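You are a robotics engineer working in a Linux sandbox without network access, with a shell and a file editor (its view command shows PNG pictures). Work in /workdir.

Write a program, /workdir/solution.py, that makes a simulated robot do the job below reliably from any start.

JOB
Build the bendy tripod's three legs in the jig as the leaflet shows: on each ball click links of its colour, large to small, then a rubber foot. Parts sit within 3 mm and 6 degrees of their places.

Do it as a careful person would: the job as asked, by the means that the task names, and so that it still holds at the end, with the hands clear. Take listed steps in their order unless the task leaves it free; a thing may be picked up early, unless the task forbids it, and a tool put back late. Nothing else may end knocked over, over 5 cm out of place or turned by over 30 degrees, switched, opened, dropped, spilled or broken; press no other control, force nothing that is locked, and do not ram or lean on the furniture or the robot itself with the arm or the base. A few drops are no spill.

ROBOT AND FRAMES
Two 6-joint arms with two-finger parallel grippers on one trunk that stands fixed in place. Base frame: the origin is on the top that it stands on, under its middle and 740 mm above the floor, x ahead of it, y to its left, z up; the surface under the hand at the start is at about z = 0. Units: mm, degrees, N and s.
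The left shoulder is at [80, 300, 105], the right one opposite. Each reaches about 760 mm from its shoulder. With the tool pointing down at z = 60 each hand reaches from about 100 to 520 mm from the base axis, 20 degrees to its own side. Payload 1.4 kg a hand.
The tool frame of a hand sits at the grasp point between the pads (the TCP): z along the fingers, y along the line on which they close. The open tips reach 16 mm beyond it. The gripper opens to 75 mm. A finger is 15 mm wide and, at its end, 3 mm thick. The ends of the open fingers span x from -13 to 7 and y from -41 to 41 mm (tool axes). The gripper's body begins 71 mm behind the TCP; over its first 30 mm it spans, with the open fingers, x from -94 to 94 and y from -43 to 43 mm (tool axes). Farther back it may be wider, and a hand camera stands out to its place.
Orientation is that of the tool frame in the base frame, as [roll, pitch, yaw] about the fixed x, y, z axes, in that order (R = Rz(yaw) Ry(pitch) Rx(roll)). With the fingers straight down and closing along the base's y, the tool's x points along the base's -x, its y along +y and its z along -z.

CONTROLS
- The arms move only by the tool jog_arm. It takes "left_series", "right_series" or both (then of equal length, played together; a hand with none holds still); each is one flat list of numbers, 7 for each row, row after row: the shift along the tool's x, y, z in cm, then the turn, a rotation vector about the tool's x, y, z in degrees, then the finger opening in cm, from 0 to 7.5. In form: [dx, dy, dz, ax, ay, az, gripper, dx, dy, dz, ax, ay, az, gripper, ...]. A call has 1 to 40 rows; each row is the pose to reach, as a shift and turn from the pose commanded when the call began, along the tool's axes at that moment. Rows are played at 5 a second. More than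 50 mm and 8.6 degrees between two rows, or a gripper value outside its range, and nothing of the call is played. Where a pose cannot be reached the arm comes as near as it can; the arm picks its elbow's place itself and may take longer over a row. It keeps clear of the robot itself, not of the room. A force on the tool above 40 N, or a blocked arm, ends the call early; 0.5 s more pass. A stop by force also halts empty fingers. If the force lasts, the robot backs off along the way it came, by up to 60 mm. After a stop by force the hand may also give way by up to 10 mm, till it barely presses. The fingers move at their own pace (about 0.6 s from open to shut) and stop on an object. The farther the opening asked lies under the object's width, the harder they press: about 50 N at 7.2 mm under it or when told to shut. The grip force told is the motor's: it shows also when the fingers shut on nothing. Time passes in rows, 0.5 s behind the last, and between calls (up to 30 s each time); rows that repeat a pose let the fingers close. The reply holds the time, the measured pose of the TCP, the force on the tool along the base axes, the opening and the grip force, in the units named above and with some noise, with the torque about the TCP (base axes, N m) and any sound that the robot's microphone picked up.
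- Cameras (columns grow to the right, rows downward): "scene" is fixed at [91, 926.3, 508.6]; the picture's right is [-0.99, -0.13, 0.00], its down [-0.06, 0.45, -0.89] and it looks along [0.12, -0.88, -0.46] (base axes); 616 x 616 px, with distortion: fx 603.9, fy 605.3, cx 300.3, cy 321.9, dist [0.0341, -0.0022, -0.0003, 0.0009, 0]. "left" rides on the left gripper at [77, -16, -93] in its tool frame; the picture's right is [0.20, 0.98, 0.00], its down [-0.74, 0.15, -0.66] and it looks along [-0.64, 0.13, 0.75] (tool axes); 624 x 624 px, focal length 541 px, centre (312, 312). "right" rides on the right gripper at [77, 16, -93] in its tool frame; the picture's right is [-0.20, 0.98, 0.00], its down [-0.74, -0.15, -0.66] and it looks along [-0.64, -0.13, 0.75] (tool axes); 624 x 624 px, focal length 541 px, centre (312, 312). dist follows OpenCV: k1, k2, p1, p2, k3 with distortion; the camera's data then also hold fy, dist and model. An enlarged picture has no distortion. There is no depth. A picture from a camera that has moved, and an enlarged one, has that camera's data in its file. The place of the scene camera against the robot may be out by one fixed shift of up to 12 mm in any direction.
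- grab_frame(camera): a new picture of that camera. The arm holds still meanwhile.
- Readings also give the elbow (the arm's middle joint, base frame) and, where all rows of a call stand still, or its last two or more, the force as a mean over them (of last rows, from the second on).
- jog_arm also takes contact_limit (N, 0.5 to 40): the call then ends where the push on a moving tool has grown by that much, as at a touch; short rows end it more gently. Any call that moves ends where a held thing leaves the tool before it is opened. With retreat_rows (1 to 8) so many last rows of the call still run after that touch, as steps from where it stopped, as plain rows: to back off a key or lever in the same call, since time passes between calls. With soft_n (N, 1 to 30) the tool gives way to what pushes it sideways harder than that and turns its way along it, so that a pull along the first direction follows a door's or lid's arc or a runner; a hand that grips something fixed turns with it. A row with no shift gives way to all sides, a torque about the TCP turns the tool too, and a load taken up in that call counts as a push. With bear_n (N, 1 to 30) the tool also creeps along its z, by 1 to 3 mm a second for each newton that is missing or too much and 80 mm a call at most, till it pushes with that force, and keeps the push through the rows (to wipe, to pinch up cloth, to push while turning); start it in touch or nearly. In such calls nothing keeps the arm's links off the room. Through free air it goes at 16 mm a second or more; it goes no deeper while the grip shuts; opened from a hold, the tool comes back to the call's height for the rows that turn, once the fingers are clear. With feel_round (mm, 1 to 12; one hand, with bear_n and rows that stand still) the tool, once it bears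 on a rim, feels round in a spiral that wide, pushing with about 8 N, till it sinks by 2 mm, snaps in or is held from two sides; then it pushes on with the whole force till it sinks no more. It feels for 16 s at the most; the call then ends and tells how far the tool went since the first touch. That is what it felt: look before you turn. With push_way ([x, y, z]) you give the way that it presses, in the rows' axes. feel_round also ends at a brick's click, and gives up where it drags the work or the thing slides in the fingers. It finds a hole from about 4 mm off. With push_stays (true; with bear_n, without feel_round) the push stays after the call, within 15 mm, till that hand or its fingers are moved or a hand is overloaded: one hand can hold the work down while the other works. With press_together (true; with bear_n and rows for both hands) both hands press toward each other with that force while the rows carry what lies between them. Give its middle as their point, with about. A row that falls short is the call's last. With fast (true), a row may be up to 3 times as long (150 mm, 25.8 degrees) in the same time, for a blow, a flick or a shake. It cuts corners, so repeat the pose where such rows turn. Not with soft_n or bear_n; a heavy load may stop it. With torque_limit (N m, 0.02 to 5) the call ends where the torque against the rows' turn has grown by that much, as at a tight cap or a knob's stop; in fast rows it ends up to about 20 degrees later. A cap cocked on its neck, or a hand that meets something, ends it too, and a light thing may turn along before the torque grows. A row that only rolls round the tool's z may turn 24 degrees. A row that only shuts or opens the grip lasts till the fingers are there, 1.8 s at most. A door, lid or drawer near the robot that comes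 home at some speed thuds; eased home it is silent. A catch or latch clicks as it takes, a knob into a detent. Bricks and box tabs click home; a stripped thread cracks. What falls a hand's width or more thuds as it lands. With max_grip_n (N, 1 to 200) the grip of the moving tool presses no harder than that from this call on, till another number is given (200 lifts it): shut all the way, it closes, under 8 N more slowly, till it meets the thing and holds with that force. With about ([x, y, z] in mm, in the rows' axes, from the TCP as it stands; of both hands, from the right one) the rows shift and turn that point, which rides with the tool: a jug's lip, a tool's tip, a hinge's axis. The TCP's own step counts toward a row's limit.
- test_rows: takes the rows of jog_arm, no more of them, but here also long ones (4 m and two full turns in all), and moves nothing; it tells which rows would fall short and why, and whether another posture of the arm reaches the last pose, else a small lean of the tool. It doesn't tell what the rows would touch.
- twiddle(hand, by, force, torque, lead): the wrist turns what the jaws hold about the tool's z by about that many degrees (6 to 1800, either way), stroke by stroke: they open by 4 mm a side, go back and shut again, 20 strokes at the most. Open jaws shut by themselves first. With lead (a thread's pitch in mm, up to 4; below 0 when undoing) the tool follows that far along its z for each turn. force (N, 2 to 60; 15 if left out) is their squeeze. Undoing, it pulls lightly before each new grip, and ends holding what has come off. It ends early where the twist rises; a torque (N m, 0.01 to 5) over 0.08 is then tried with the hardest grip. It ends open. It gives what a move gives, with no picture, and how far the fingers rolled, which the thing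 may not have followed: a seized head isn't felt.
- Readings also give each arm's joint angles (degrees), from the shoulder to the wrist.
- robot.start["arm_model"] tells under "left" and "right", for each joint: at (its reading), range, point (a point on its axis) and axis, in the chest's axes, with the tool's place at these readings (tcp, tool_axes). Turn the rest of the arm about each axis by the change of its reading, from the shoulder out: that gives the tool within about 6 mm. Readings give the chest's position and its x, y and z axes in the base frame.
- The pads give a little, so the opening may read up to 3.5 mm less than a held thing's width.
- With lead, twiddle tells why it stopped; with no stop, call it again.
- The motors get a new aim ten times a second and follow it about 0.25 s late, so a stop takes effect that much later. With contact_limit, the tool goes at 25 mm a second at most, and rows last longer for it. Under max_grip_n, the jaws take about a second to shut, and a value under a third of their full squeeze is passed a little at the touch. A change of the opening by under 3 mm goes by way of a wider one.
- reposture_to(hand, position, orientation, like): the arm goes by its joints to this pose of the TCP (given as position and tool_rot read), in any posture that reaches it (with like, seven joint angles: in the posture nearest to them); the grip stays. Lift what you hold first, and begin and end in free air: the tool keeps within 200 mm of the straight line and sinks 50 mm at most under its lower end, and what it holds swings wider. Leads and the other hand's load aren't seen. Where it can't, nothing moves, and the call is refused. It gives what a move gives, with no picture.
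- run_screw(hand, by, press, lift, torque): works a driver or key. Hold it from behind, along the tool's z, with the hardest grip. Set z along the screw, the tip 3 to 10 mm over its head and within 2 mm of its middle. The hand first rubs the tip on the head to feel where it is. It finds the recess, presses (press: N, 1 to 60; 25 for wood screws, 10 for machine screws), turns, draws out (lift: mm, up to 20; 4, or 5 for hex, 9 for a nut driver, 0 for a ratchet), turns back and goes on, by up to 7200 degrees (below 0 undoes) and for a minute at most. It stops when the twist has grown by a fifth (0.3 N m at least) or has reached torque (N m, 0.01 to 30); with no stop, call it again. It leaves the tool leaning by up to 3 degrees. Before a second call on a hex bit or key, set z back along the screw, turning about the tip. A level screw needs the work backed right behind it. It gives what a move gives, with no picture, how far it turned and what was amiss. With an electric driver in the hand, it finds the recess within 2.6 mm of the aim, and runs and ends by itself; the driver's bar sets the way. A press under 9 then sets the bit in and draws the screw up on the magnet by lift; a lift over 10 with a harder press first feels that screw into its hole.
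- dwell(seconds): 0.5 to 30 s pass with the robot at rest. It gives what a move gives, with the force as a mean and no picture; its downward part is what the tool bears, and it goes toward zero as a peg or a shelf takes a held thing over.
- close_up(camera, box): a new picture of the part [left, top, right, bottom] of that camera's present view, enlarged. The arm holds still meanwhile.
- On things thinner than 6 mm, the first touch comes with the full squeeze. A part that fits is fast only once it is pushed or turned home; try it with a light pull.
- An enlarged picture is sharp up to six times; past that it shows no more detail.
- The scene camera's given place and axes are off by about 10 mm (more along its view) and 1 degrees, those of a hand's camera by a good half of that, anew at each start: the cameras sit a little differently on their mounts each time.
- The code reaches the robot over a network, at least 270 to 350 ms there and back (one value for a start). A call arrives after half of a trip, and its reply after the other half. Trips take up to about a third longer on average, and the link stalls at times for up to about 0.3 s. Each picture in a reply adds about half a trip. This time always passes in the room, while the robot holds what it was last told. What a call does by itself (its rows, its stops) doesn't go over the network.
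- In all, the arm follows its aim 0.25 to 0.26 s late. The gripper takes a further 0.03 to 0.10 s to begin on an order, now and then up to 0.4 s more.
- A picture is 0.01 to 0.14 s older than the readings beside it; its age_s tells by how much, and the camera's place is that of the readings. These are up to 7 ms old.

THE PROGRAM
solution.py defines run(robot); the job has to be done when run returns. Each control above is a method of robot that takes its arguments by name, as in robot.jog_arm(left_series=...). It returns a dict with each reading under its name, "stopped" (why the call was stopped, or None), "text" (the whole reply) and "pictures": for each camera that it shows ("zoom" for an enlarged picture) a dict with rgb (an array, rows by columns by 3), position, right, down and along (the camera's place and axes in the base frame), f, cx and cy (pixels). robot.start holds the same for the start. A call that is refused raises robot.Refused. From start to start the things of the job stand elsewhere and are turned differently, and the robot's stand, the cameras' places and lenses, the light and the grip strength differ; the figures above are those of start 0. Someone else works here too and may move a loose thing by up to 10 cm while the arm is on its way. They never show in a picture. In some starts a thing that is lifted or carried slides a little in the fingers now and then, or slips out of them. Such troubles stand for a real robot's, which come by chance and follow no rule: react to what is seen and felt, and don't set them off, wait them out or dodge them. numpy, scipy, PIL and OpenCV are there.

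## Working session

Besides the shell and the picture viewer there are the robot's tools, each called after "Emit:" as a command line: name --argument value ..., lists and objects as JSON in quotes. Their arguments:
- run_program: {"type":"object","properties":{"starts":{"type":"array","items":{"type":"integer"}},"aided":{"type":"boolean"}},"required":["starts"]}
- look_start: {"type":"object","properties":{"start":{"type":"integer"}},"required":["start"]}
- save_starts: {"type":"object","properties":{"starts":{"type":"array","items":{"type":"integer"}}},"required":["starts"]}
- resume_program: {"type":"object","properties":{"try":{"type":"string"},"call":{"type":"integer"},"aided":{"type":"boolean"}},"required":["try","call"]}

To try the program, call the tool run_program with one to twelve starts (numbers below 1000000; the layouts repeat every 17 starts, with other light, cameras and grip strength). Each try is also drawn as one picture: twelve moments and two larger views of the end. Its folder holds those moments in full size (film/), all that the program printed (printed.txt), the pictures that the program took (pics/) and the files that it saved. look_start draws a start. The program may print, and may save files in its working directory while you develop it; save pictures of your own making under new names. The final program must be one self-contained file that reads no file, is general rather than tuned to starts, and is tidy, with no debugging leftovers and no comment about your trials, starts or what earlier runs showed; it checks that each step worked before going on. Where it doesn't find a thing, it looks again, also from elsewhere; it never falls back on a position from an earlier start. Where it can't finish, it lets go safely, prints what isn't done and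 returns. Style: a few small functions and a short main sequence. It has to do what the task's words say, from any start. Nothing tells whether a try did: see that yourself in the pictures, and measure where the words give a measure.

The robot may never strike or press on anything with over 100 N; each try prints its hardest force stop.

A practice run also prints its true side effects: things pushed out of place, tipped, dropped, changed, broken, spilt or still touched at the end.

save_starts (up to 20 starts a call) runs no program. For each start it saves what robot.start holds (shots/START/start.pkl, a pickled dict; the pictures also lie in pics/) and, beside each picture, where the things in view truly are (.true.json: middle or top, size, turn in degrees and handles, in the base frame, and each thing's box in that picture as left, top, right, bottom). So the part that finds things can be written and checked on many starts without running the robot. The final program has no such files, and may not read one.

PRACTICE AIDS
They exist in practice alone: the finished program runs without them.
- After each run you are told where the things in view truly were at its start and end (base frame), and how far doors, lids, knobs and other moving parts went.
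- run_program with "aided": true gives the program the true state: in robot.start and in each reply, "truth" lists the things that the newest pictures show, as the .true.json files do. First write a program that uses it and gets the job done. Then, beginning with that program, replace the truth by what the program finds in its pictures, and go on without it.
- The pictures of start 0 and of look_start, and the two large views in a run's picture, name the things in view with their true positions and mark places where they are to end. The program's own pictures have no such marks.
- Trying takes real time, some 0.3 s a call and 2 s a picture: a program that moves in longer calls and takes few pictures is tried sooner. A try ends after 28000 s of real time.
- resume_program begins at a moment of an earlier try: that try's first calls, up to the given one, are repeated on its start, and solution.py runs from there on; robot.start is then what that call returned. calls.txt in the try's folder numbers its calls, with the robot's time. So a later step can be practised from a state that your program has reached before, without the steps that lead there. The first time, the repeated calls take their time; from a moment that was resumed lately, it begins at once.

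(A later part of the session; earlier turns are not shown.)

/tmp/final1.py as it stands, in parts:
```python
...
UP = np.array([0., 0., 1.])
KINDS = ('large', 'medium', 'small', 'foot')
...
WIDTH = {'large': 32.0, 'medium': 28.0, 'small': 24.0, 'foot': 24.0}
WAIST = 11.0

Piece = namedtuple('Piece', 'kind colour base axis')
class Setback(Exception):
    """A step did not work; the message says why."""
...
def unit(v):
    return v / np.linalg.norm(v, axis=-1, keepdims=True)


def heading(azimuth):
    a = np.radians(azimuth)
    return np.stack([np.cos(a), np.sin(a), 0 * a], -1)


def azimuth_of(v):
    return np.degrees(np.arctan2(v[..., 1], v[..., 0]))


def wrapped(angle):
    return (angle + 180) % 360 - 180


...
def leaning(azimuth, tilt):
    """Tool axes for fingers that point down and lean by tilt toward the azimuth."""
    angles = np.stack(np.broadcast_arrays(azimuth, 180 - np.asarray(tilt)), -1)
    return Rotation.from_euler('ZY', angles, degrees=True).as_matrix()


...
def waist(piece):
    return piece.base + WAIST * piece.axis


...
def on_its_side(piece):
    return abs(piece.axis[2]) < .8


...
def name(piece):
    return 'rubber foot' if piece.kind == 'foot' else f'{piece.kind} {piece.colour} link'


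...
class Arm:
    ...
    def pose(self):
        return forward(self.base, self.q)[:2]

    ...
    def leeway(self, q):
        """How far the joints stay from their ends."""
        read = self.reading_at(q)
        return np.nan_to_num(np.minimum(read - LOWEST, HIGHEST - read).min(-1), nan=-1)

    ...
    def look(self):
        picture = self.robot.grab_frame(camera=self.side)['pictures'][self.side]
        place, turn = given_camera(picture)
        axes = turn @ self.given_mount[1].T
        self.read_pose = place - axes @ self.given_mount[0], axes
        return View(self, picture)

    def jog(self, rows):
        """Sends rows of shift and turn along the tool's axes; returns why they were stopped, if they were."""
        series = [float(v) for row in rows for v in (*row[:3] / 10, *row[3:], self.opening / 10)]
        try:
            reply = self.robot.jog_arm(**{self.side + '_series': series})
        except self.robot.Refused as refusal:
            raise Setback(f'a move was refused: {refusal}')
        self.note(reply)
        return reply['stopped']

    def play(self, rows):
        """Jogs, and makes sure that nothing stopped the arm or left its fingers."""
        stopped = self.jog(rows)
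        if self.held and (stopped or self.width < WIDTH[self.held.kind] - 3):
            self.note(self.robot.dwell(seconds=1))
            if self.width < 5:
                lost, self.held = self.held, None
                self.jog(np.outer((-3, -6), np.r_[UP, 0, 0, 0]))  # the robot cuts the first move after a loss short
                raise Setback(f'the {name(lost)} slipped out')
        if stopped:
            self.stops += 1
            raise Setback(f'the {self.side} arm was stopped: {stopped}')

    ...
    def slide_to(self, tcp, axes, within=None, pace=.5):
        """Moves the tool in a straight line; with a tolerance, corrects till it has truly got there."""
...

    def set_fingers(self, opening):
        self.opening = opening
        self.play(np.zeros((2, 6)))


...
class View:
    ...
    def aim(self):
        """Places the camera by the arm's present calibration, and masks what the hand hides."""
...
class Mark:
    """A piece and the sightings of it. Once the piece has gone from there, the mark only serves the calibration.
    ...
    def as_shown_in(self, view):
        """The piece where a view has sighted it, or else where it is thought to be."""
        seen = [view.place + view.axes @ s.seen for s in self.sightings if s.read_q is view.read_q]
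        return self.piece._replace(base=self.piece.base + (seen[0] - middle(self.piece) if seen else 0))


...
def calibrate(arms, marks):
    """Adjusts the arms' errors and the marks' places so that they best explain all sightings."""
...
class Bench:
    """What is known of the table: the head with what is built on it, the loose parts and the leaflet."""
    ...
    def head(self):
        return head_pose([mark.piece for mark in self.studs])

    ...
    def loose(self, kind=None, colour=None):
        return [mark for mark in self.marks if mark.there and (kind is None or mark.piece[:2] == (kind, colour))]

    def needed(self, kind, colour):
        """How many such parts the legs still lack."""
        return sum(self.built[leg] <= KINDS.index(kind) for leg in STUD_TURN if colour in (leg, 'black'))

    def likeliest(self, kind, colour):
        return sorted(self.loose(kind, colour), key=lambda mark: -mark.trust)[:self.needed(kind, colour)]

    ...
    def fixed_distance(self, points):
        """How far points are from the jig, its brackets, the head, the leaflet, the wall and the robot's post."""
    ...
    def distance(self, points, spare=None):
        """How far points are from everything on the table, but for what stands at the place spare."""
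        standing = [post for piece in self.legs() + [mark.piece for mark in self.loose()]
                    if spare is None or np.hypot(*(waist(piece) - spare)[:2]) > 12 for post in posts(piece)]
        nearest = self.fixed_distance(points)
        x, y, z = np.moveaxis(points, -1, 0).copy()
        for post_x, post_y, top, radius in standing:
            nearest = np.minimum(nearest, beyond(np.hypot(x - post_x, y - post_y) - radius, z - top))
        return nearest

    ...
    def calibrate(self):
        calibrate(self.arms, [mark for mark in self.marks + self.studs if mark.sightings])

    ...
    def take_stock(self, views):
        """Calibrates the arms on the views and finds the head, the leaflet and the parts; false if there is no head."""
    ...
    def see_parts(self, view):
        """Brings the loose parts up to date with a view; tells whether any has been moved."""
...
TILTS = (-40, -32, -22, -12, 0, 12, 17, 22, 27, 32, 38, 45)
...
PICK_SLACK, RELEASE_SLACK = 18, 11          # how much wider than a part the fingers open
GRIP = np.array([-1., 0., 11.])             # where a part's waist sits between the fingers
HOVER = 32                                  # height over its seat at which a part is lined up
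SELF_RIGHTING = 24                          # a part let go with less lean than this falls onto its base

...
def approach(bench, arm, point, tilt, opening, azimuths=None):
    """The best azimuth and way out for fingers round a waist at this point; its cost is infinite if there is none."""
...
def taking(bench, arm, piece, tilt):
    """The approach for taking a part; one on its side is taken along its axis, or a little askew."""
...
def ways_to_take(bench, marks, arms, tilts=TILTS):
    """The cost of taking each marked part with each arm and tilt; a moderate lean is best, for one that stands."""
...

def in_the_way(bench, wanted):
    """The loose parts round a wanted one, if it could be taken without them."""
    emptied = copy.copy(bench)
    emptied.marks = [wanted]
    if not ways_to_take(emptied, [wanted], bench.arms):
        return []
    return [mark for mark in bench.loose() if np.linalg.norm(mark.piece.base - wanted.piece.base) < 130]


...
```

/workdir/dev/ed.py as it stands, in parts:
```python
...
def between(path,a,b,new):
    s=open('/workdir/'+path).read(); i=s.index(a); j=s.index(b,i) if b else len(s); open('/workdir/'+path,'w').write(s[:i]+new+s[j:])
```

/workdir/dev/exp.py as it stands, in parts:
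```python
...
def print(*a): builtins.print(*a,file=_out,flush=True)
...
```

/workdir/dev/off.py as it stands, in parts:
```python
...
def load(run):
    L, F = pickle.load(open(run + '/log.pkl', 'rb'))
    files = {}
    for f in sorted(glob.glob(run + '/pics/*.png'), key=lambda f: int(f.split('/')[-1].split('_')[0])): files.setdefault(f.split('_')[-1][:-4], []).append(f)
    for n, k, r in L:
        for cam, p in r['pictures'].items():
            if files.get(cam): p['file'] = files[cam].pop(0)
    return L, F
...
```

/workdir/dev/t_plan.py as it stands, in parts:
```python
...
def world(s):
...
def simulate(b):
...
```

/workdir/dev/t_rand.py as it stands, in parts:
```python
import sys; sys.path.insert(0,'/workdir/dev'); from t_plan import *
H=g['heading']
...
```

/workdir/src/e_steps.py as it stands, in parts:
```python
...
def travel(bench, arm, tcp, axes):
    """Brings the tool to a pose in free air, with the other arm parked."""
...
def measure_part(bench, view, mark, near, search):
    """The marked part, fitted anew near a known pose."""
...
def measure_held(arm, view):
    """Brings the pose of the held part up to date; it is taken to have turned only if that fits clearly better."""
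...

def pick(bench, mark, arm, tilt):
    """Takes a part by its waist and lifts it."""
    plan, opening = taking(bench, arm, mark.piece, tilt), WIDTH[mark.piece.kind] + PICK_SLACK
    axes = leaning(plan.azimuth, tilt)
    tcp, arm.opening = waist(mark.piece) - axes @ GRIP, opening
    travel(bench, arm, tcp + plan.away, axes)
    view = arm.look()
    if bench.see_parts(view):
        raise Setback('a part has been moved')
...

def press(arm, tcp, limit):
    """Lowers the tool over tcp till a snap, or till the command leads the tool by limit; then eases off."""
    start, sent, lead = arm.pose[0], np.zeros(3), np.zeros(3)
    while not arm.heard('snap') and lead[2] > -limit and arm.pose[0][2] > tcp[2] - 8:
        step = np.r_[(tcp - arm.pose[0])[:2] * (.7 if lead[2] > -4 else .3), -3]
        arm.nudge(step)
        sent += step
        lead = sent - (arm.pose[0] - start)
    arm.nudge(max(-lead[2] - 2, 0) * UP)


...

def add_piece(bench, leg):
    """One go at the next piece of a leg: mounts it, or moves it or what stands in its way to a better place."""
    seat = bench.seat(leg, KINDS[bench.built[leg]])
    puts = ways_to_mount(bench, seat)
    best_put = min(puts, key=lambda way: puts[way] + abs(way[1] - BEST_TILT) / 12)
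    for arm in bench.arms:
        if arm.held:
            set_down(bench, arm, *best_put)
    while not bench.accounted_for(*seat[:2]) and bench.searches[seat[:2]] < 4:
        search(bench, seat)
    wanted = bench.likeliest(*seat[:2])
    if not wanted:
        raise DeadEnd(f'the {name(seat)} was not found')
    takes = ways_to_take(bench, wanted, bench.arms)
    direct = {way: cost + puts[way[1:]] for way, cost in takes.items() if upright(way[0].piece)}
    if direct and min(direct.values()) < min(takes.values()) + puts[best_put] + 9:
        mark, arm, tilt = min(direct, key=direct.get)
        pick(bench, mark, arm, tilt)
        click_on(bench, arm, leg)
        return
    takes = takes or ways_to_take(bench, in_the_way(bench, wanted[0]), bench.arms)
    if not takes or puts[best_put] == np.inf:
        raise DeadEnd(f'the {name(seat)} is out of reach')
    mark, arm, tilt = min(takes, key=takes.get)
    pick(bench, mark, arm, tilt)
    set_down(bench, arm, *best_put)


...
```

View /workdir/pics/a.png

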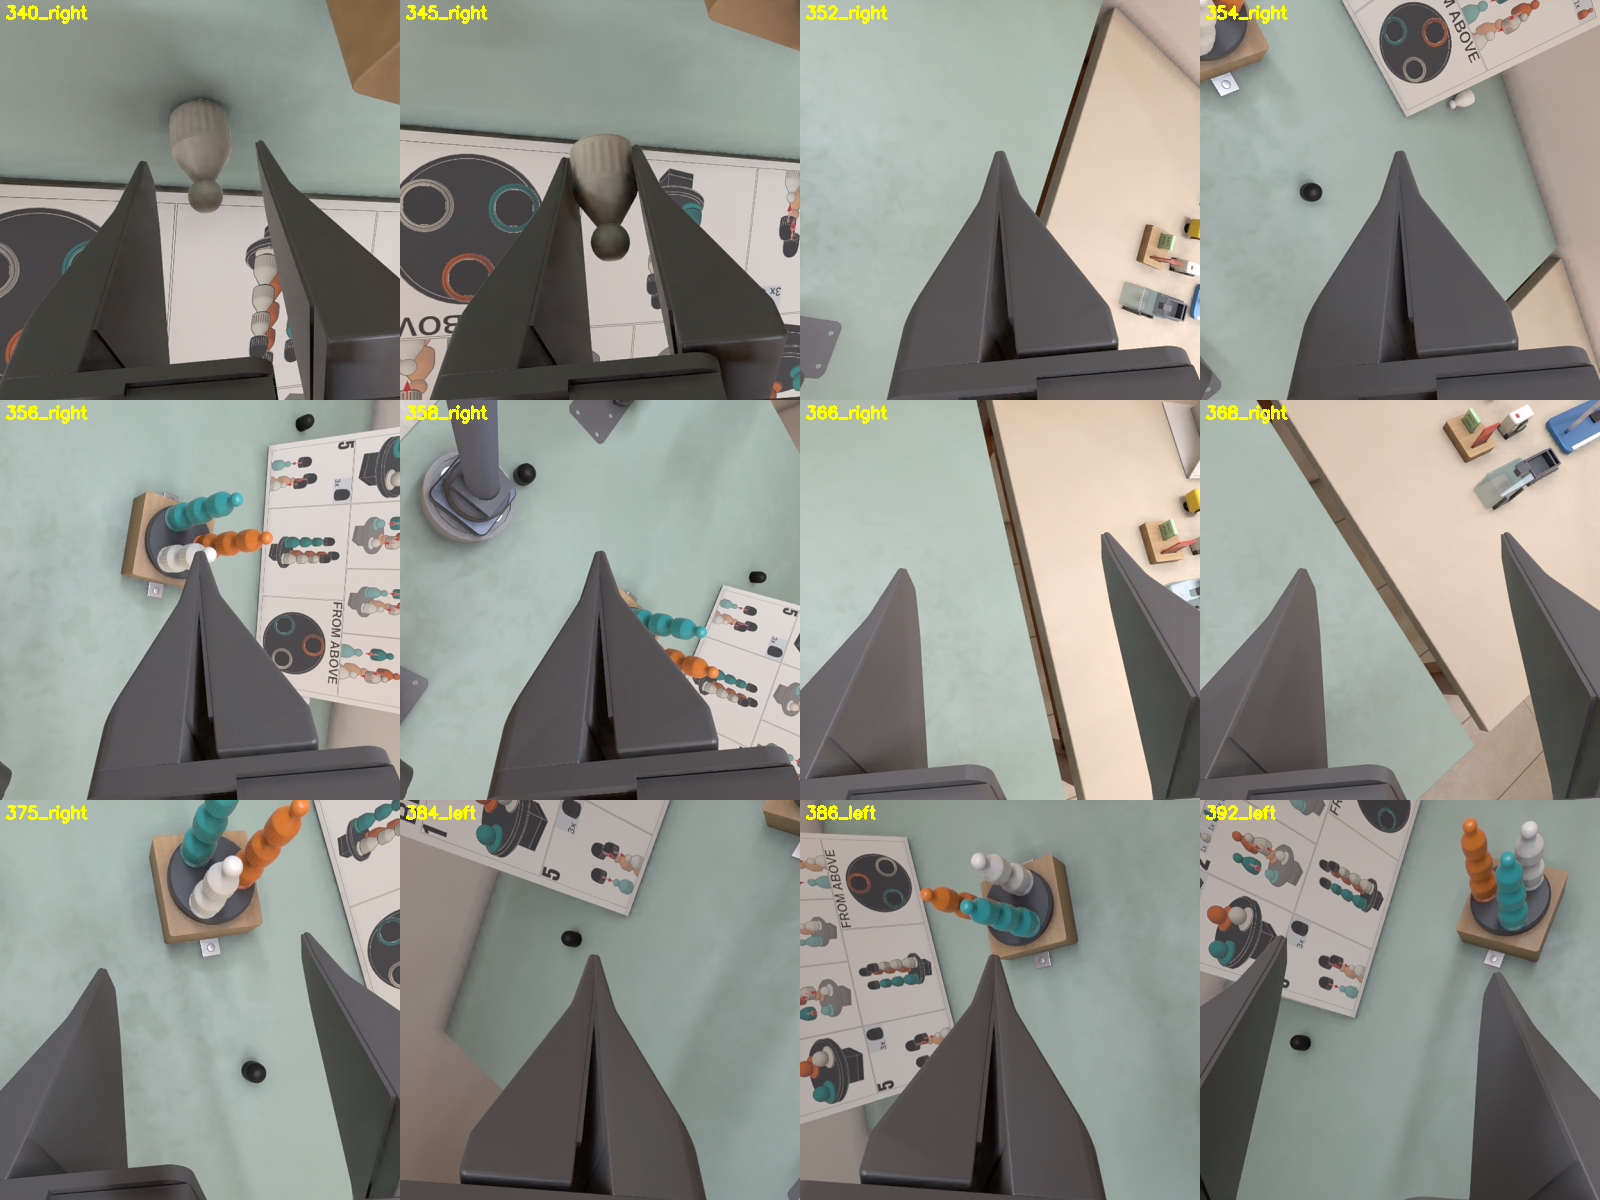

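```bash
cd /workdir && python3 - <<'E'
import cv2,numpy as np,json
d='runs/028_start93/pics/'
j=json.load(open(d+'354_right.json')); print(j)
im=cv2.imread(d+'354_right.png'); 
def at(px,z):
    r=np.array(j['right'])*(px[0]-312)/541+np.array(j['down'])*(px[1]-312)/541+np.array(j['along']); p=np.array(j['position']); return (p+r*(z-p[2])/r[2]).round()
print('body',at((415,155),12),'ball',at((392,164),7),'leaflet corner',at((322,181),0),'foot',at((173,298),15),'wall',at((480,200),0))
a=cv2.resize(im[60:260,290:490],(600,600),interpolation=cv2.INTER_CUBIC)
b=cv2.imread('runs/028_start93/film/11_719s.png'); print(b.shape); b=cv2.resize(b,(600,600))
cv2.imwrite('pics/a.png',np.hstack([a,b]))
E
sed -n 305,314p runs/028_start93/calls.txt | cut -c1-200
```

```text
{'position': [195.7, -158.4, 454.7], 'right': [0.7648, -0.3808, 0.5198], 'down': [-0.4973, -0.8617, 0.1005], 'along': [0.4096, -0.3353, -0.8484], 'f': 541.2, 'cx': 312.0, 'cy': 312.0, 'age_s': 0.037}
body [ 593. -248.   12.] ball [ 565. -246.    7.] leaflet corner [ 482. -229.    0.] foot [ 297. -254.   15.] wall [ 678. -335.    0.]
(400, 640, 3)
305 506.6 s jog_arm
306 508.2 s jog_arm
307 508.5 s grab_frame
308 511.2 s jog_arm
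309 513.1 s dwell
310 514.1 s jog_arm
311 520.1 s jog_arm
312 524.5 s jog_arm
313 524.9 s grab_frame
314 527.3 s jog_arm
```

View /workdir/pics/a.png

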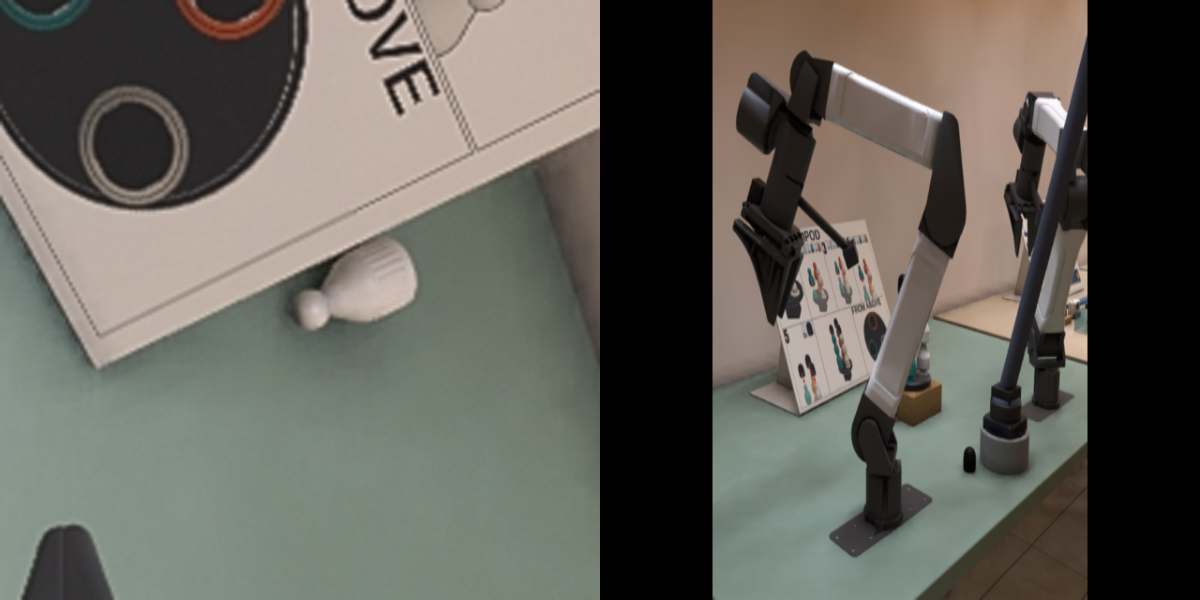

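```bash
cd /workdir && cp -r src /tmp/src_final1
cat > /tmp/e.py <<'E'
import sys; sys.path.insert(0,'/workdir/dev'); from ed import sub, between
sub('src/a_head.py',
'''    def jog(self, rows):''','''    def jog(self, rows, **limits):''',
'''self.robot.jog_arm(**{self.side + '_series': series})''','''self.robot.jog_arm(**{self.side + '_series': series}, **limits)''',
'''    def play(self, rows):''','''    def play(self, rows, **limits):''',
'''        stopped = self.jog(rows)
''','''        stopped = self.jog(rows, **limits)
''',
'''    def set_fingers(self, opening):
        self.opening = opening
        self.play(np.zeros((2, 6)))''','''    def set_fingers(self, opening, **limits):
        self.opening = opening
        self.play(np.zeros((2, 6)), **limits)''',
'''WAIST = 11.0
''','''LENGTH = {'large': 55.0, 'medium': 49.5, 'small': 44.0, 'foot': 30.0}
WAIST = 11.0
''')
sub('src/c_bench.py',
'''np.hypot(*(waist(piece) - spare)[:2]) > 12''','''np.hypot(*(waist(piece) - spare)[:2]) > 16''',
'''    def needed(self, kind, colour):''','''    def with_only(self, marks):
        """The bench as it would be with no loose parts but these."""
        bench = copy.copy(self)
        bench.marks = marks
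        return bench

    def needed(self, kind, colour):''')
sub('src/d_plan.py',
'''    emptied = copy.copy(bench)
    emptied.marks = [wanted]
    if not ways_to_take(emptied, [wanted], bench.arms):
''','''    if not ways_to_take(bench.with_only([wanted]), [wanted], bench.arms):
''',
'''def in_the_way(bench, wanted):''','''def by_its_ends(piece):
    """The height on a part's axis midway between its ends, and an opening that clears them."""
    return LENGTH[piece.kind] / 2 - 2, LENGTH[piece.kind] + 16


def way_to_draw(bench, mark):
    """Arm, tilt and approach for pinching a lying part, and the shift that brings it most into the open; or None."""
    rest = bench.with_only([other for other in bench.loose() if other is not mark])
    height, opening = by_its_ends(mark.piece)
    point, options = mark.piece.base + height * mark.piece.axis, []
    for arm, tilt in itertools.product(bench.arms, TILTS):
        plan = approach(rest, arm, point, tilt, opening)
        for shift in DRAW * heading(plan.azimuth + np.arange(120, 241, 30)) if plan.cost < np.inf else ():
            stops = point + np.outer((.25, .5, .75, 1), shift)
            room = rest.distance(stops)
            if room.min() > WIDTH[mark.piece.kind] / 2 + 4:
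                cost = max(approach(rest, arm, stop, tilt, opening, np.array([plan.azimuth])).cost for stop in stops)
                cost += plan.cost + 8 * mark.failed.count((arm, tilt)) - room[-1] / 5
                options += [(cost, len(options), arm, tilt, plan, shift)] if cost < np.inf else []
    return min(options)[2:] if options else None


def in_the_way(bench, wanted):''',
'''SELF_RIGHTING = 24 ''','''DRAW = 65                                   # how far a part that lies hemmed in is drawn over the table
SELF_RIGHTING = 24 ''')
between('src/e_steps.py','def pick(','def press(','''def withdraw(bench, arm, tcp, axes):
    """Takes the hand back from the table; if it is empty, looks where the parts are now."""
    arm.slide_to(tcp + 5 * UP, axes)
    if not arm.held:
        bench.see_parts(arm.look())


def close_in(bench, mark, arm, tilt, plan, height, opening):
    """Brings the fingers round a part at a height on its axis, by two looks; returns the part and the tool's pose."""
    axes = leaning(plan.azimuth, tilt)
    tcp, arm.opening = mark.piece.base + height * mark.piece.axis - axes @ GRIP, opening
    travel(bench, arm, tcp + plan.away, axes)
    view = arm.look()
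    if bench.see_parts(view):
        raise Setback('a part has been moved')
    bench.calibrate()
    piece = mark.as_shown_in(view.aim())
    mark.failed.append((arm, tilt))
    try:
        for share, search, within in ((.3, 10, 2.5), (0, 4, 1.5)):
            piece = measure_part(bench, view if share else arm.look(), mark, piece, search)
            if on_its_side(piece) and height == WAIST:
                axes = leaning(plan.azimuth + wrapped(azimuth_of(piece.axis) - azimuth_of(mark.piece.axis)), tilt)
            tcp = piece.base + height * piece.axis - axes @ GRIP
            if share and np.linalg.norm(arm.pose[0] - tcp - plan.away) > 5:
                arm.slide_to(tcp + plan.away, axes)
            arm.slide_to(tcp + share * plan.away, axes, within)
    except Setback:
        withdraw(bench, arm, tcp + plan.away, axes)
        raise
    return piece, tcp, axes


def pick(bench, mark, arm, tilt):
    """Takes a part by its waist and lifts it."""
    plan, opening = taking(bench, arm, mark.piece, tilt), WIDTH[mark.piece.kind] + PICK_SLACK
    piece, tcp, axes = close_in(bench, mark, arm, tilt, plan, WAIST, opening)
    here, now = arm.pose
    try:
        arm.set_fingers(0)
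        mark.there = False
        if abs(arm.width - WIDTH[piece.kind]) > 2:
            arm.set_fingers(opening)
            raise Setback(f'the fingers did not close on the {name(piece)}')
        arm.held = piece._replace(base=(piece.base - here) @ now * (1, 0, 1), axis=unit(piece.axis @ now * (1, 0, 1)))
        arm.slide_to(tcp + 12 * UP, axes)
    finally:
        withdraw(bench, arm, tcp + plan.away, axes)
    measure_held(arm, arm.look())


def draw_out(bench, mark, arm, tilt, plan, shift):
    """Pinches a part that lies hemmed in, gently and whichever way the fingers fit, and draws it into the open."""
    height, opening = by_its_ends(mark.piece)
    _, tcp, axes = close_in(bench, mark, arm, tilt, plan, height, opening)
    try:
        arm.set_fingers(0, max_grip_n=10)
        mark.there = False
        arm.slide_to(tcp + shift + 2 * UP, axes, pace=.25)
    finally:
        arm.set_fingers(opening, max_grip_n=200)
        withdraw(bench, arm, arm.pose[0] + plan.away, axes)


''')
sub('src/e_steps.py',
'''    takes = takes or ways_to_take(bench, in_the_way(bench, wanted[0]), bench.arms)
''','''    takes = takes or ways_to_take(bench, in_the_way(bench, wanted[0]), bench.arms)
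    if not takes and on_its_side(wanted[0].piece) and (way := way_to_draw(bench, wanted[0])):
        draw_out(bench, wanted[0], *way)
        return
''')
E
python3 /tmp/e.py && cat > dev/t_hem.py <<'E'
import sys; sys.path.insert(0,'/workdir/dev'); from t_plan import *
H=g['heading']; res={}
for n in range(*map(int,sys.argv[1:4])):
    rng=np.random.default_rng(n); b=world(n%17); level=rng.integers(4); leg=rng.choice(list(b.built))
    for k in b.built: b.built[k]=level
    b.marks=[m for m in b.marks if g['KINDS'].index(m.piece.kind)>=level]
    seat=b.seat(leg,g['KINDS'][level]); c=b.loose(*seat[:2])
    if not c: continue
    for m in c: m.there=False
    if seat.kind=='foot': b.built={k:3+(k!=leg) for k in b.built}
    r=g['WIDTH'][seat.kind]/2; e,lean=b.leaflet; where=('front','front','side','jig')[n//2%4]; gap=rng.choice([0,0,10,25]); off=rng.uniform(-14,14)+180*rng.integers(2)
    while True:
        if where=='front': spot=e+rng.uniform(-200,200)*H(lean+90)-(.62*r+gap+2)*H(lean); az=lean+90+off
        if where=='side': spot=e+rng.choice([-1,1])*(210+r+gap+10)*H(lean+90)+rng.uniform(0,110)*H(lean); az=lean+off
        if where=='jig': a=b.head[1]+90*rng.integers(4); spot=b.head[0]+(53+r+gap+2)*H(a)+rng.uniform(-50,50)*H(a+90); az=a+90+off
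        if b.fixed_distance(spot)>3 and all(np.linalg.norm(spot-m.piece.base)>40 for m in b.loose()): break
    b.marks.append(Mark(g['lying'](seat,spot,az),[])); out=simulate(b); t0=time.time()
    def draw(b,mark,arm,tilt,plan,shift):
        out.append(f"DRAW {arm.side[0].upper()}{tilt} skew{g['wrapped'](plan.azimuth-g['azimuth_of'](mark.piece.axis)):.0f}:{plan.cost:.1f} {shift[:2]}"); mark.piece=mark.piece._replace(base=mark.piece.base+shift)
    g['draw_out']=draw
    for go in range(8):
        try: g['add_piece'](b,leg)
        except g['Setback'] as ex: out.append('!!'+str(ex)[-14:]); break
        if b.built[leg]>level: break
    t=' '.join(out); k='BAD' if b.built[leg]==level else 'DRAWN' if 'DRAW' in t else 'plain'; res[where,k]=res.get((where,k),0)+1
    print(n,where,gap,seat.kind,round(time.time()-t0),k,spot[:2].round(),'head',b.head[0][:2].round(),' '.join(o for o in out if o[:2] in('DR','!!'))[:150],flush=True)
print(sorted(res.items()))
E
export OMP_NUM_THREADS=1; (timeout 560 python3 dev/t_hem.py 0 48 2 > /tmp/h0.txt 2>&1 &); timeout 560 python3 dev/t_hem.py 1 48 2 > /tmp/h1.txt 2>&1; sleep 15; cat /tmp/h0.txt /tmp/h1.txt | sort -k2,2 -k3,3n
```

```text
[(('front', 'DRAWN'), 6), (('front', 'plain'), 6), (('jig', 'BAD'), 5), (('jig', 'DRAWN'), 1), (('side', 'DRAWN'), 3), (('side', 'plain'), 3)]
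10 front 0 foot 18 DRAWN [480. -27.] head [279. -20.] DRAW L27 skew-92:8.5 [-51.8 -39.3]
17 front 0 small 24 DRAWN [472.  52.] head [279. 180.] DRAW R38 skew-92:5.7 [-64.9   4.4]
18 front 0 foot 23 DRAWN [ 457. -200.] head [279. -20.] DRAW R38 skew93:5.2 [-65.    1.2]
19 front 0 small 23 DRAWN [467. -84.] head [279. -20.] DRAW R32 skew102:5.6 [-63.6 -13.5]
2 front 0 foot 21 DRAWN [466. -71.] head [279. -20.] DRAW R22 skew-98:5.1 [-51.8 -39.2]
27 front 0 large 33 DRAWN [478.  42.] head [279. -20.] DRAW L22 skew-80:4.3 [-65.    0.1]
3 front 0 foot 21 DRAWN [430. 240.] head [229. 130.] DRAW L22 skew-97:4.9 [-64.6  -6.8]
33 front 0 foot 22 DRAWN [ 482. -111.] head [279.  80.] DRAW R38 skew77:5.3 [-65.   -1.6]
34 front 0 large 24 DRAWN [476. 165.] head [279. 180.] DRAW L22 skew95:1.7 [-58.8 -27.7]
43 front 0 small 29 DRAWN [437. 310.] head [229. 130.] DRAW L38 skew-79:8.7 [-64.8   5.3]
8 front 0 small 23 DRAWN [445. 101.] head [279. -20.] DRAW R38 skew96:5.0 [-64.4  -9.1]
0 front 10 foot 26 DRAWN [455. -88.] head [279. 180.] DRAW R27 skew-76:0.4 [-65.    1.8]
26 front 10 foot 16 DRAWN [425. 260.] head [229. 130.] DRAW L38 skew-82:0.1 [-64.7   6.7]
1 front 25 medium 20 plain [419. 146.] head [279. -20.] 
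11 front 25 large 21 plain [ 421. -145.] head [279.  80.] 
16 front 25 small 17 plain [455. -75.] head [279.  80.] 
24 front 25 medium 18 plain [440.  80.] head [279. -20.] 
25 front 25 small 35 plain [ 458. -215.] head [279. -20.] 
32 front 25 foot 13 plain [355. -57.] head [325. 142.] 
35 front 25 large 20 plain [417. 145.] head [279. -20.] 
41 front 25 small 31 plain [439. 208.] head [279. -20.] 
9 front 25 medium 19 plain [410. 287.] head [229. 130.] 
23 jig 0 large 9 BAD [208.  15.] head [279.  30.] !!s out of reach
31 jig 0 small 5 BAD [346. 148.] head [279. 130.] !!s out of reach
38 jig 0 large 44 DRAWN [236. 151.] head [279.  80.] DRAW L27 skew101:1.5 [-19.1  62.1]
39 jig 0 foot 6 BAD [250.  47.] head [279. -20.] !!s out of reach
14 jig 10 large 41 DRAWN [265. 211.] head [279. 130.] DRAW L32 skew89:5.2 [27.8 58.7]
15 jig 10 foot 5 BAD [385.  93.] head [325. 142.] !!s out of reach
22 jig 10 foot 26 DRAWN [283.  57.] head [279. -20.] DRAW L45 skew91:1.7 [11.5 64. ]
47 jig 10 large 8 BAD [360. 127.] head [279.  80.] !!s out of reach
7 jig 10 foot 22 DRAWN [259. -97.] head [279. -20.] DRAW R38 skew-112:3.1 [-15.9 -63. ]
30 jig 25 large 29 plain [183.  52.] head [279.  80.] 
20 side 0 foot 34 DRAWN [507. -20.] head [229. 130.] DRAW R45 skew90:2.7 [ -6.3 -64.7]
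21 side 0 medium 23 DRAWN [572. -57.] head [279.  80.] DRAW R45 skew-102:2.0 [ -4.8 -64.8]
28 side 0 small 23 DRAWN [485. 272.] head [279.  80.] DRAW L32 skew142:0.4 [ 4.4 64.9]
36 side 0 medium 40 DRAWN [508. 332.] head [279. -20.] DRAW L45 skew-88:4.8 [-49.4  42.2]
5 side 0 small 24 DRAWN [481. 196.] head [279. -20.] DRAW L27 skew145:0.1 [-65.   -0.9]
29 side 10 foot 14 plain [474. 398.] head [279.  80.] 
37 side 10 large 23 plain [455. 456.] head [229. 130.] 
45 side 10 foot 18 DRAWN [536. 280.] head [279.  80.] DRAW L45 skew106:2.4 [11.2 64. ]
12 side 25 small 15 plain [ 516. -100.] head [279.  80.] 
13 side 25 foot 15 plain [482. 333.] head [279.  80.] 
4 side 25 small 19 DRAWN [552. 434.] head [279.  80.] DRAW L45 skew120:2.7 [-17.   62.7]
```

```bash
cd /workdir && for r in runs/025_*; do echo "== $r $(grep -c . $r/printed.txt)"; grep -n 'out of reach\|not found' $r/printed.txt; done; for r in runs/025_*; do grep -H -A2 'SEARCH' $r/dbg.txt | grep -v '^--' | awk -v r=$r '{print}' | sed 's/runs.025_start//; s/.dbg.txt//; s/array//g' | grep 'found' | cut -c1-130; done | tail -40; cat dev/drop.py
```

```text
== runs/025_start59 5
== runs/025_start60 5
== runs/025_start61 7
== runs/025_start62 7
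3:Setback: the large white link was not found.
6:Setback: the small orange link is out of reach.
== runs/025_start63 7
5:Setback: the medium orange link is out of reach.
== runs/025_start64 8
5:Setback: the large teal link is out of reach.
== runs/025_start65 7
3:Setback: the large teal link was not found.
== runs/025_start66 9
59-224   found [(([359.7, 272.3,  18.2]), ([-0. , -1. , -0.2]), np.float64(0.77))] others []
59-267   found [(([358.8, 206.8,  18.2]), ([-0. , -1. , -0.2]), np.float64(0.77))] others []
59-341   found [(([434.5, -32.8,  18.2]), ([ 0.4, -0.9, -0.2]), np.float64(0.68))] others []
59-384   found [(([241.1, 165.9,   0. ]), ([0., 0., 1.]), np.float64(0.85))] others [('small white link', ([ 350. , -132.8,    0. 
60-102   found [(([312.2, 389.4,   0. ]), ([0., 0., 1.]), np.float64(0.84))] others [('small white link', ([225.9,  65.7,   0. ]),
60-144   found [(([346.7, 252.1,   0. ]), ([0., 0., 1.]), np.float64(0.84))] others [('small white link', ([226.5,  65. ,   0. ]),
60-184   found [(([333.6, 252.8,   0. ]), ([0., 0., 1.]), np.float64(0.85))] others [('small white link', ([226.7,  65.8,   0. ]),
60-252   found [(([404.1, 455.4,   0. ]), ([0., 0., 1.]), np.float64(0.75))] others [('small white link', ([226.1,  65.3,   0. ]),
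61-103   found [(([401.5, 355. ,   0. ]), ([0., 0., 1.]), np.float64(0.85))] others []
61-209   found [(([199.7, 254. ,   0. ]), ([0., 0., 1.]), np.float64(0.73))] others []
61-350   found [(([185.2, -34.3,  20.7]), ([-0.9,  0.5, -0.2]), np.float64(0.79))] others []
61-389   found [(([187.6, -31.3,  20.7]), ([-0.9,  0.4, -0.2]), np.float64(0.8))] others []
62-132   found [(([274.6, 225.7,   0. ]), ([0., 0., 1.]), np.float64(0.76))] others [('small white link', ([275.5, 145.7,   0. ]),
62-204   found [] others [('small white link', ([274.9, 145.7,   0. ]), np.float64(0.67))]
62-260   found [] others [('small white link', ([274.9, 145.7,   0. ]), np.float64(0.67))]
62-316   found [] others [('small white link', ([274.9, 145.7,   0. ]), np.float64(0.67))]
62-389   found [(([ 323.1, -243.8,    0. ]), ([0., 0., 1.]), np.float64(0.86))] others [('small white link', ([275.9, 145. ,   0. 
62-492   found [(([455.8, 162.4,  16. ]), ([ 0. , -1. , -0.2]), np.float64(0.7))] others [('small white link', ([275.7, 145.1,   0
63-163   found [(([236.1, 153.4,   0. ]), ([0., 0., 1.]), np.float64(0.82))] others []
63-220   found [(([328.8, 182.8,   0. ]), ([0., 0., 1.]), np.float64(0.86))] others [('small white link', ([277.2, 142.7,   0. ]),
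63-262   found [(([399.3,  85.2,  18.2]), ([ 0.4,  0.9, -0.2]), np.float64(0.76))] others [('small white link', ([275.1, 143.8,   
63-306   found [(([447.8, 228.5,  18.2]), ([-0.3, -0.9, -0.2]), np.float64(0.77))] others [('small white link', ([275.5, 143.7,   
63-348   found [(([316.9, -91.9,   0. ]), ([0., 0., 1.]), np.float64(0.79))] others [('small white link', ([275.4, 143.7,   0. ]),
64-166   found [(([79.7, 63.9, 20.7]), ([-0.6,  0.8, -0.2]), np.float64(0.8))] others []
64-219   found [(([17.7, 62.2, 20.7]), ([ 0.3,  0.9, -0.2]), np.float64(0.76))] others []
64-261   found [(([ 105.8, -110.1,    0. ]), ([0., 0., 1.]), np.float64(0.83))] others [('large teal link', ([17.7, 62.6, 20.7]), 
64-413   found [(([326.7, 315.7,   0. ]), ([0., 0., 1.]), 1.0), (([229.2, 509.9,   0. ]), ([0., 0., 1.]), 1.0), (([252.8, -37.5,  
65-136   found [(([312.7, 306.9,   0. ]), ([0., 0., 1.]), np.float64(0.76))] others []
65-236   found [] others []
65-292   found [] others [('small white link', ([277. , 191.8,   0. ]), np.float64(0.58))]
65-348   found [] others []
65-404   found [] others [('small white link', ([278.4, 195.5,   0. ]), np.float64(0.62))]
65-473   found [(([410.6, 211.4,   0. ]), ([0., 0., 1.]), np.float64(0.74))] others [('small white link', ([278.5, 195.8,   0. ]),
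65-543   found [(([296.1, 520.3,   0. ]), ([0., 0., 1.]), np.float64(0.83))] others [('small white link', ([278.2, 196.5,   0. ]),
66-163   found [(([177.1,  59.3,  20.7]), ([-0.9, -0.3, -0.2]), np.float64(0.78))] others [('small white link', ([278.1,  96.8,   
66-207   found [(([168.7,  57.7,  20.7]), ([-0.9, -0.3, -0.2]), np.float64(0.76))] others [('small white link', ([276. ,  95.4,   
66-279   found [] others [('small white link', ([275.9,  95.2,   0. ]), np.float64(0.6))]
66-335   found [(([194.2, -11.5,  20.7]), ([-1. ,  0.1, -0.2]), np.float64(0.79))] others [('small white link', ([275.9,  95.2,   


# ======================= dev: staged slips, in motion
_drop_rng = np.random.default_rng(); _jog = Arm.jog; _drops = [0]
def _slippy(s, rows):
    if s.held and _drops[0] < 4 and len(rows) > 2 and _drop_rng.random() < .035 * len(rows):
        k = _drop_rng.integers(len(rows)); _drops[0] += 1; dbg('STAGED SLIP', name(s.held), s.pose[0] + s.pose[1] @ rows[k][:3])
        series = [float(v) for i, row in enumerate(rows) for v in (*row[:3] / 10, *row[3:], 5. if i >= k else 0.)]
        s.robot.jog_arm(**{s.side + '_series': series})
        s.note(s.robot.jog_arm(**{s.side + '_series': [0, 0, 0, 0, 0, 0, 0.] * 3}))
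        return None
    return _jog(s, rows)
Arm.jog = _slippy
```

Emit:
save_starts --starts '[93]'

```text
shots/93: start.pkl, pics/000_scene.true.json, pics/000_right.true.json, pics/000_left.true.json
```

```bash
cd /workdir && export OMP_NUM_THREADS=1 && cat > dev/resume.py <<'E'


# ======================= dev: rebuild the bench from an earlier try's pictures
import glob as _glob, json as _json, pickle as _pickle, types as _types
def _files(folder):
    F = sorted(_glob.glob(folder + '/pics/*.png'), key=lambda f: int(f.split('/')[-1].split('_')[0]))
    return [f for f in F if not f.split('/')[-1].startswith('000')]
def _views(bench, files):
    V = []
    for i, f in enumerate(files):
        arm = bench.arms['right' in f.split('/')[-1]]; arm.width = .2 if i % 13 < 4 else 75.
        p = _json.load(open(f[:-3] + 'json')); p['rgb'] = cv2.imread(f)[..., ::-1].copy()
        arm.robot = _types.SimpleNamespace(grab_frame=lambda camera: {'pictures': {camera: p}}); V.append(arm.look())
    return V
def _rebuilt(folder, start, built):
    bench = Bench(_types.SimpleNamespace(start=_pickle.load(open(f'/workdir/shots/{start}/start.pkl', 'rb'))))
    bench.take_stock(_views(bench, _files(folder)[:26])); bench.built = dict(built)
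    for m in bench.marks:
        k, c = m.piece[:2]
        if k != 'foot' and KINDS.index(k) < built[c]: m.there = False
    return bench
E
cat > /tmp/t.py <<'E'
import sys; sys.path.insert(0,'/workdir/dev'); from off import *
g=src('a_head','b_vision','c_bench','d_plan','e_steps'); exec(open('dev/resume.py').read(),g)
b=g['_rebuilt']('/workdir/runs/028_start93',93,dict(orange=3,teal=3,white=2)); print(b.head,b.leaflet,b.wall)
for m in b.loose('small','white'): m.there=False
F=[f for f in g['_files']('/workdir/runs/028_start93') if 352<=int(f.split('/')[-1].split('_')[0])<=407]; print(len(F))
for f,v in zip(F,g['_views'](b,F)):
    if b.see_parts(v): print(f[-14:],[(g['name'](m.piece),m.piece.base,m.piece.axis,round(m.trust,2)) for m in b.loose() if m.trust<1])
m=b.likeliest('small','white')[0]; print('dist',b.fixed_distance(g['waist'](m.piece)),g['ways_to_take'](b,[m],b.arms)); w=g['way_to_draw'](b,m); print(w and (w[0].side,*w[1:]))
E
python3 /tmp/t.py; grep -n 'STAGED\|SEARCH\|found\|!!\|CLICK' runs/025_start62/dbg.txt | tail -9 | cut -c1-110;  grep -n 'STAGED\|SEARCH\|found\|!!\|CLICK' runs/025_start63/dbg.txt | head -24 | cut -c1-110
```

```text
(array([275.3, -20.3,   0. ]), np.float64(-0.3878805201619306)) (array([464., -12.,   0.]), np.float64(6.0)) (array([1., 0., 0.]), np.float64(704.0))
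26
/364_right.png [('small white link', array([ 612., -239.,   16.]), array([-1. ,  0. , -0.2]), np.float64(0.69))]
dist 29.862879193564567 {}
None
99:459 CLICK orange
100:459 STAGED SLIP small orange link [327.6 110.4 200.4]
101:460    !! None ['heard: thud, thud']
103:463 SEARCH ('small', 'orange')
104:492   found [(array([455.8, 162.4,  16. ]), array([ 0. , -1. , -0.2]), np.float64(0.7))] others [('small w
109:505 CLICK teal
117:521    !! None ['heard: snap']
124:541 CLICK teal
132:556    !! None ['heard: snap']
6:69 CLICK orange
14:84    !! None ['heard: snap']
21:99 CLICK white
29:114    !! None ['heard: snap']
36:129 CLICK teal
37:130 STAGED SLIP large teal link [241.6 145.3 163. ]
38:131    !! None ['heard: thud']
40:134 SEARCH ('large', 'teal')
41:163   found [(array([236.1, 153.4,   0. ]), array([0., 0., 1.]), np.float64(0.82))] others []
48:174 CLICK teal
56:187    !! None ['heard: snap']
59:191 SEARCH ('medium', 'orange')
60:220   found [(array([328.8, 182.8,   0. ]), array([0., 0., 1.]), np.float64(0.86))] others [('small white l
65:229 CLICK orange
66:229 STAGED SLIP medium orange link [294.6 101.5 169.8]
68:233 SEARCH ('medium', 'orange')
69:262   found [(array([399.3,  85.2,  18.2]), array([ 0.4,  0.9, -0.2]), np.float64(0.76))] others [('small w
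75:273 STAGED SLIP medium orange link [411.7 182.  100.5]
76:277 SEARCH ('medium', 'orange')
77:306   found [(array([447.8, 228.5,  18.2]), array([-0.3, -0.9, -0.2]), np.float64(0.77))] others [('small w
81:315 STAGED SLIP medium white link [308.  -99.1  73. ]
83:319 SEARCH ('medium', 'white')
84:348   found [(array([316.9, -91.9,   0. ]), array([0., 0., 1.]), np.float64(0.79))] others [('small white l
89:358 CLICK white
```

Emit:
save_starts --starts '[62,63]'

```text
shots/62: start.pkl, pics/000_scene.true.json, pics/000_right.true.json, pics/000_left.true.json
shots/63: start.pkl, pics/000_scene.true.json, pics/000_right.true.json, pics/000_left.true.json
```

```bash
cd /workdir && export OMP_NUM_THREADS=1 && cat > /tmp/t2.py <<'E'
import sys; sys.path.insert(0,'/workdir/dev'); from t_plan import *
b=world(93); H=g['heading']; b.built=dict(orange=3,teal=3,white=2); b.marks=[]; b.leaflet=np.array([464.,-12,0]),6.; b.wall=np.array([1.,0,0]),704.
p=g['lying'](b.seat('white','small'),np.array([601.,-239,0]),178); arm=b.arms[1]
for label,(h,op) in (('ends',g['by_its_ends'](p)),('waist',(11,42))):
  point=p.base+h*p.axis; print(label,'az',np.arange(-15,91,7.5))
  for tilt in (32,38,45,52,58,64):
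    az=np.arange(-15,91,7.5); ax=g['leaning'](az,tilt); away=-68*ax[:,:,2]
    stops=(point-ax@GRIP)[:,None]+np.stack([0*away,away/4,away/2,away,0*away+20*UP],1); q=g['inverse'](arm.base,stops,ax[:,None]); lee=arm.leeway(q).min(1)
    print(tilt,' '.join(f"{l:3.0f}/{g['clearance'](b,arm,qq,op,spare=point).min():3.0f}" if l>0 else '   -   ' for l,qq in zip(lee,q)))
E
python3 /tmp/t2.py
```

```text
ends az [-15.   -7.5   0.    7.5  15.   22.5  30.   37.5  45.   52.5  60.   67.5  75.   82.5  90. ]
32  27/-30  29/-23  30/-16  30/-14  30/-14  28/-14  26/-14  23/-14  19/-14  14/-14   7/-14    -       -       -       -   
38  38/-17  40/-14  41/-14  41/-14  41/-14  39/-14  37/-14  34/-13  30/-11  24/ -9  17/ -7   5/ -4    -       -       -   
45  48/-17  51/-14  52/-14  52/-14  52/-12  50/-10  48/ -8  44/ -5  40/ -2  34/  0  26/  0  14/  0    -       -       -   
52  57/-14  54/-14  52/-14  52/-13  53/-10  55/ -7  57/ -7  50/ -7  43/ -7  38/ -7  34/ -7  21/ -7    -       -       -   
58  49/-23  46/-23  44/-23  43/-23  44/-23  47/-23  50/-23  45/-23  38/-23  33/-23  28/-23  26/-23   3/-23    -       -   
64  42/-38  38/-38  36/-38  36/-38  37/-38  39/-38  43/-38  41/-38  34/-38  27/-38  22/-38  19/-38   4/-38    -       -   
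waist az [-15.   -7.5   0.    7.5  15.   22.5  30.   37.5  45.   52.5  60.   67.5  75.   82.5  90. ]
32  23/-34  25/-26  26/-18  26/-13  26/-14  24/-14  22/-14  19/-14  14/-14   8/-14   0/-14    -       -       -       -   
38  34/-23  36/-17  37/-14  38/-13  37/-13  36/-13  33/-13  30/-12  25/-10  19/ -8  11/ -6    -       -       -       -   
45  45/-20  48/-14  49/-14  49/-13  49/-11  47/ -9  44/ -7  41/ -4  36/ -1  30/  0  21/  0   8/  0    -       -       -   
52  55/-18  57/-14  55/-14  54/-12  55/ -9  57/ -5  54/ -5  50/ -5  44/ -5  38/ -5  30/ -5  16/ -5    -       -       -   
58  52/-21  48/-21  46/-21  46/-21  47/-21  49/-21  53/-21  45/-21  39/-21  33/-21  28/-21  22/-21    -       -       -   
64  44/-36  41/-36  39/-36  38/-36  39/-36  42/-36  46/-36  42/-36  34/-36  27/-36  22/-36  19/-36    -       -       -   
```

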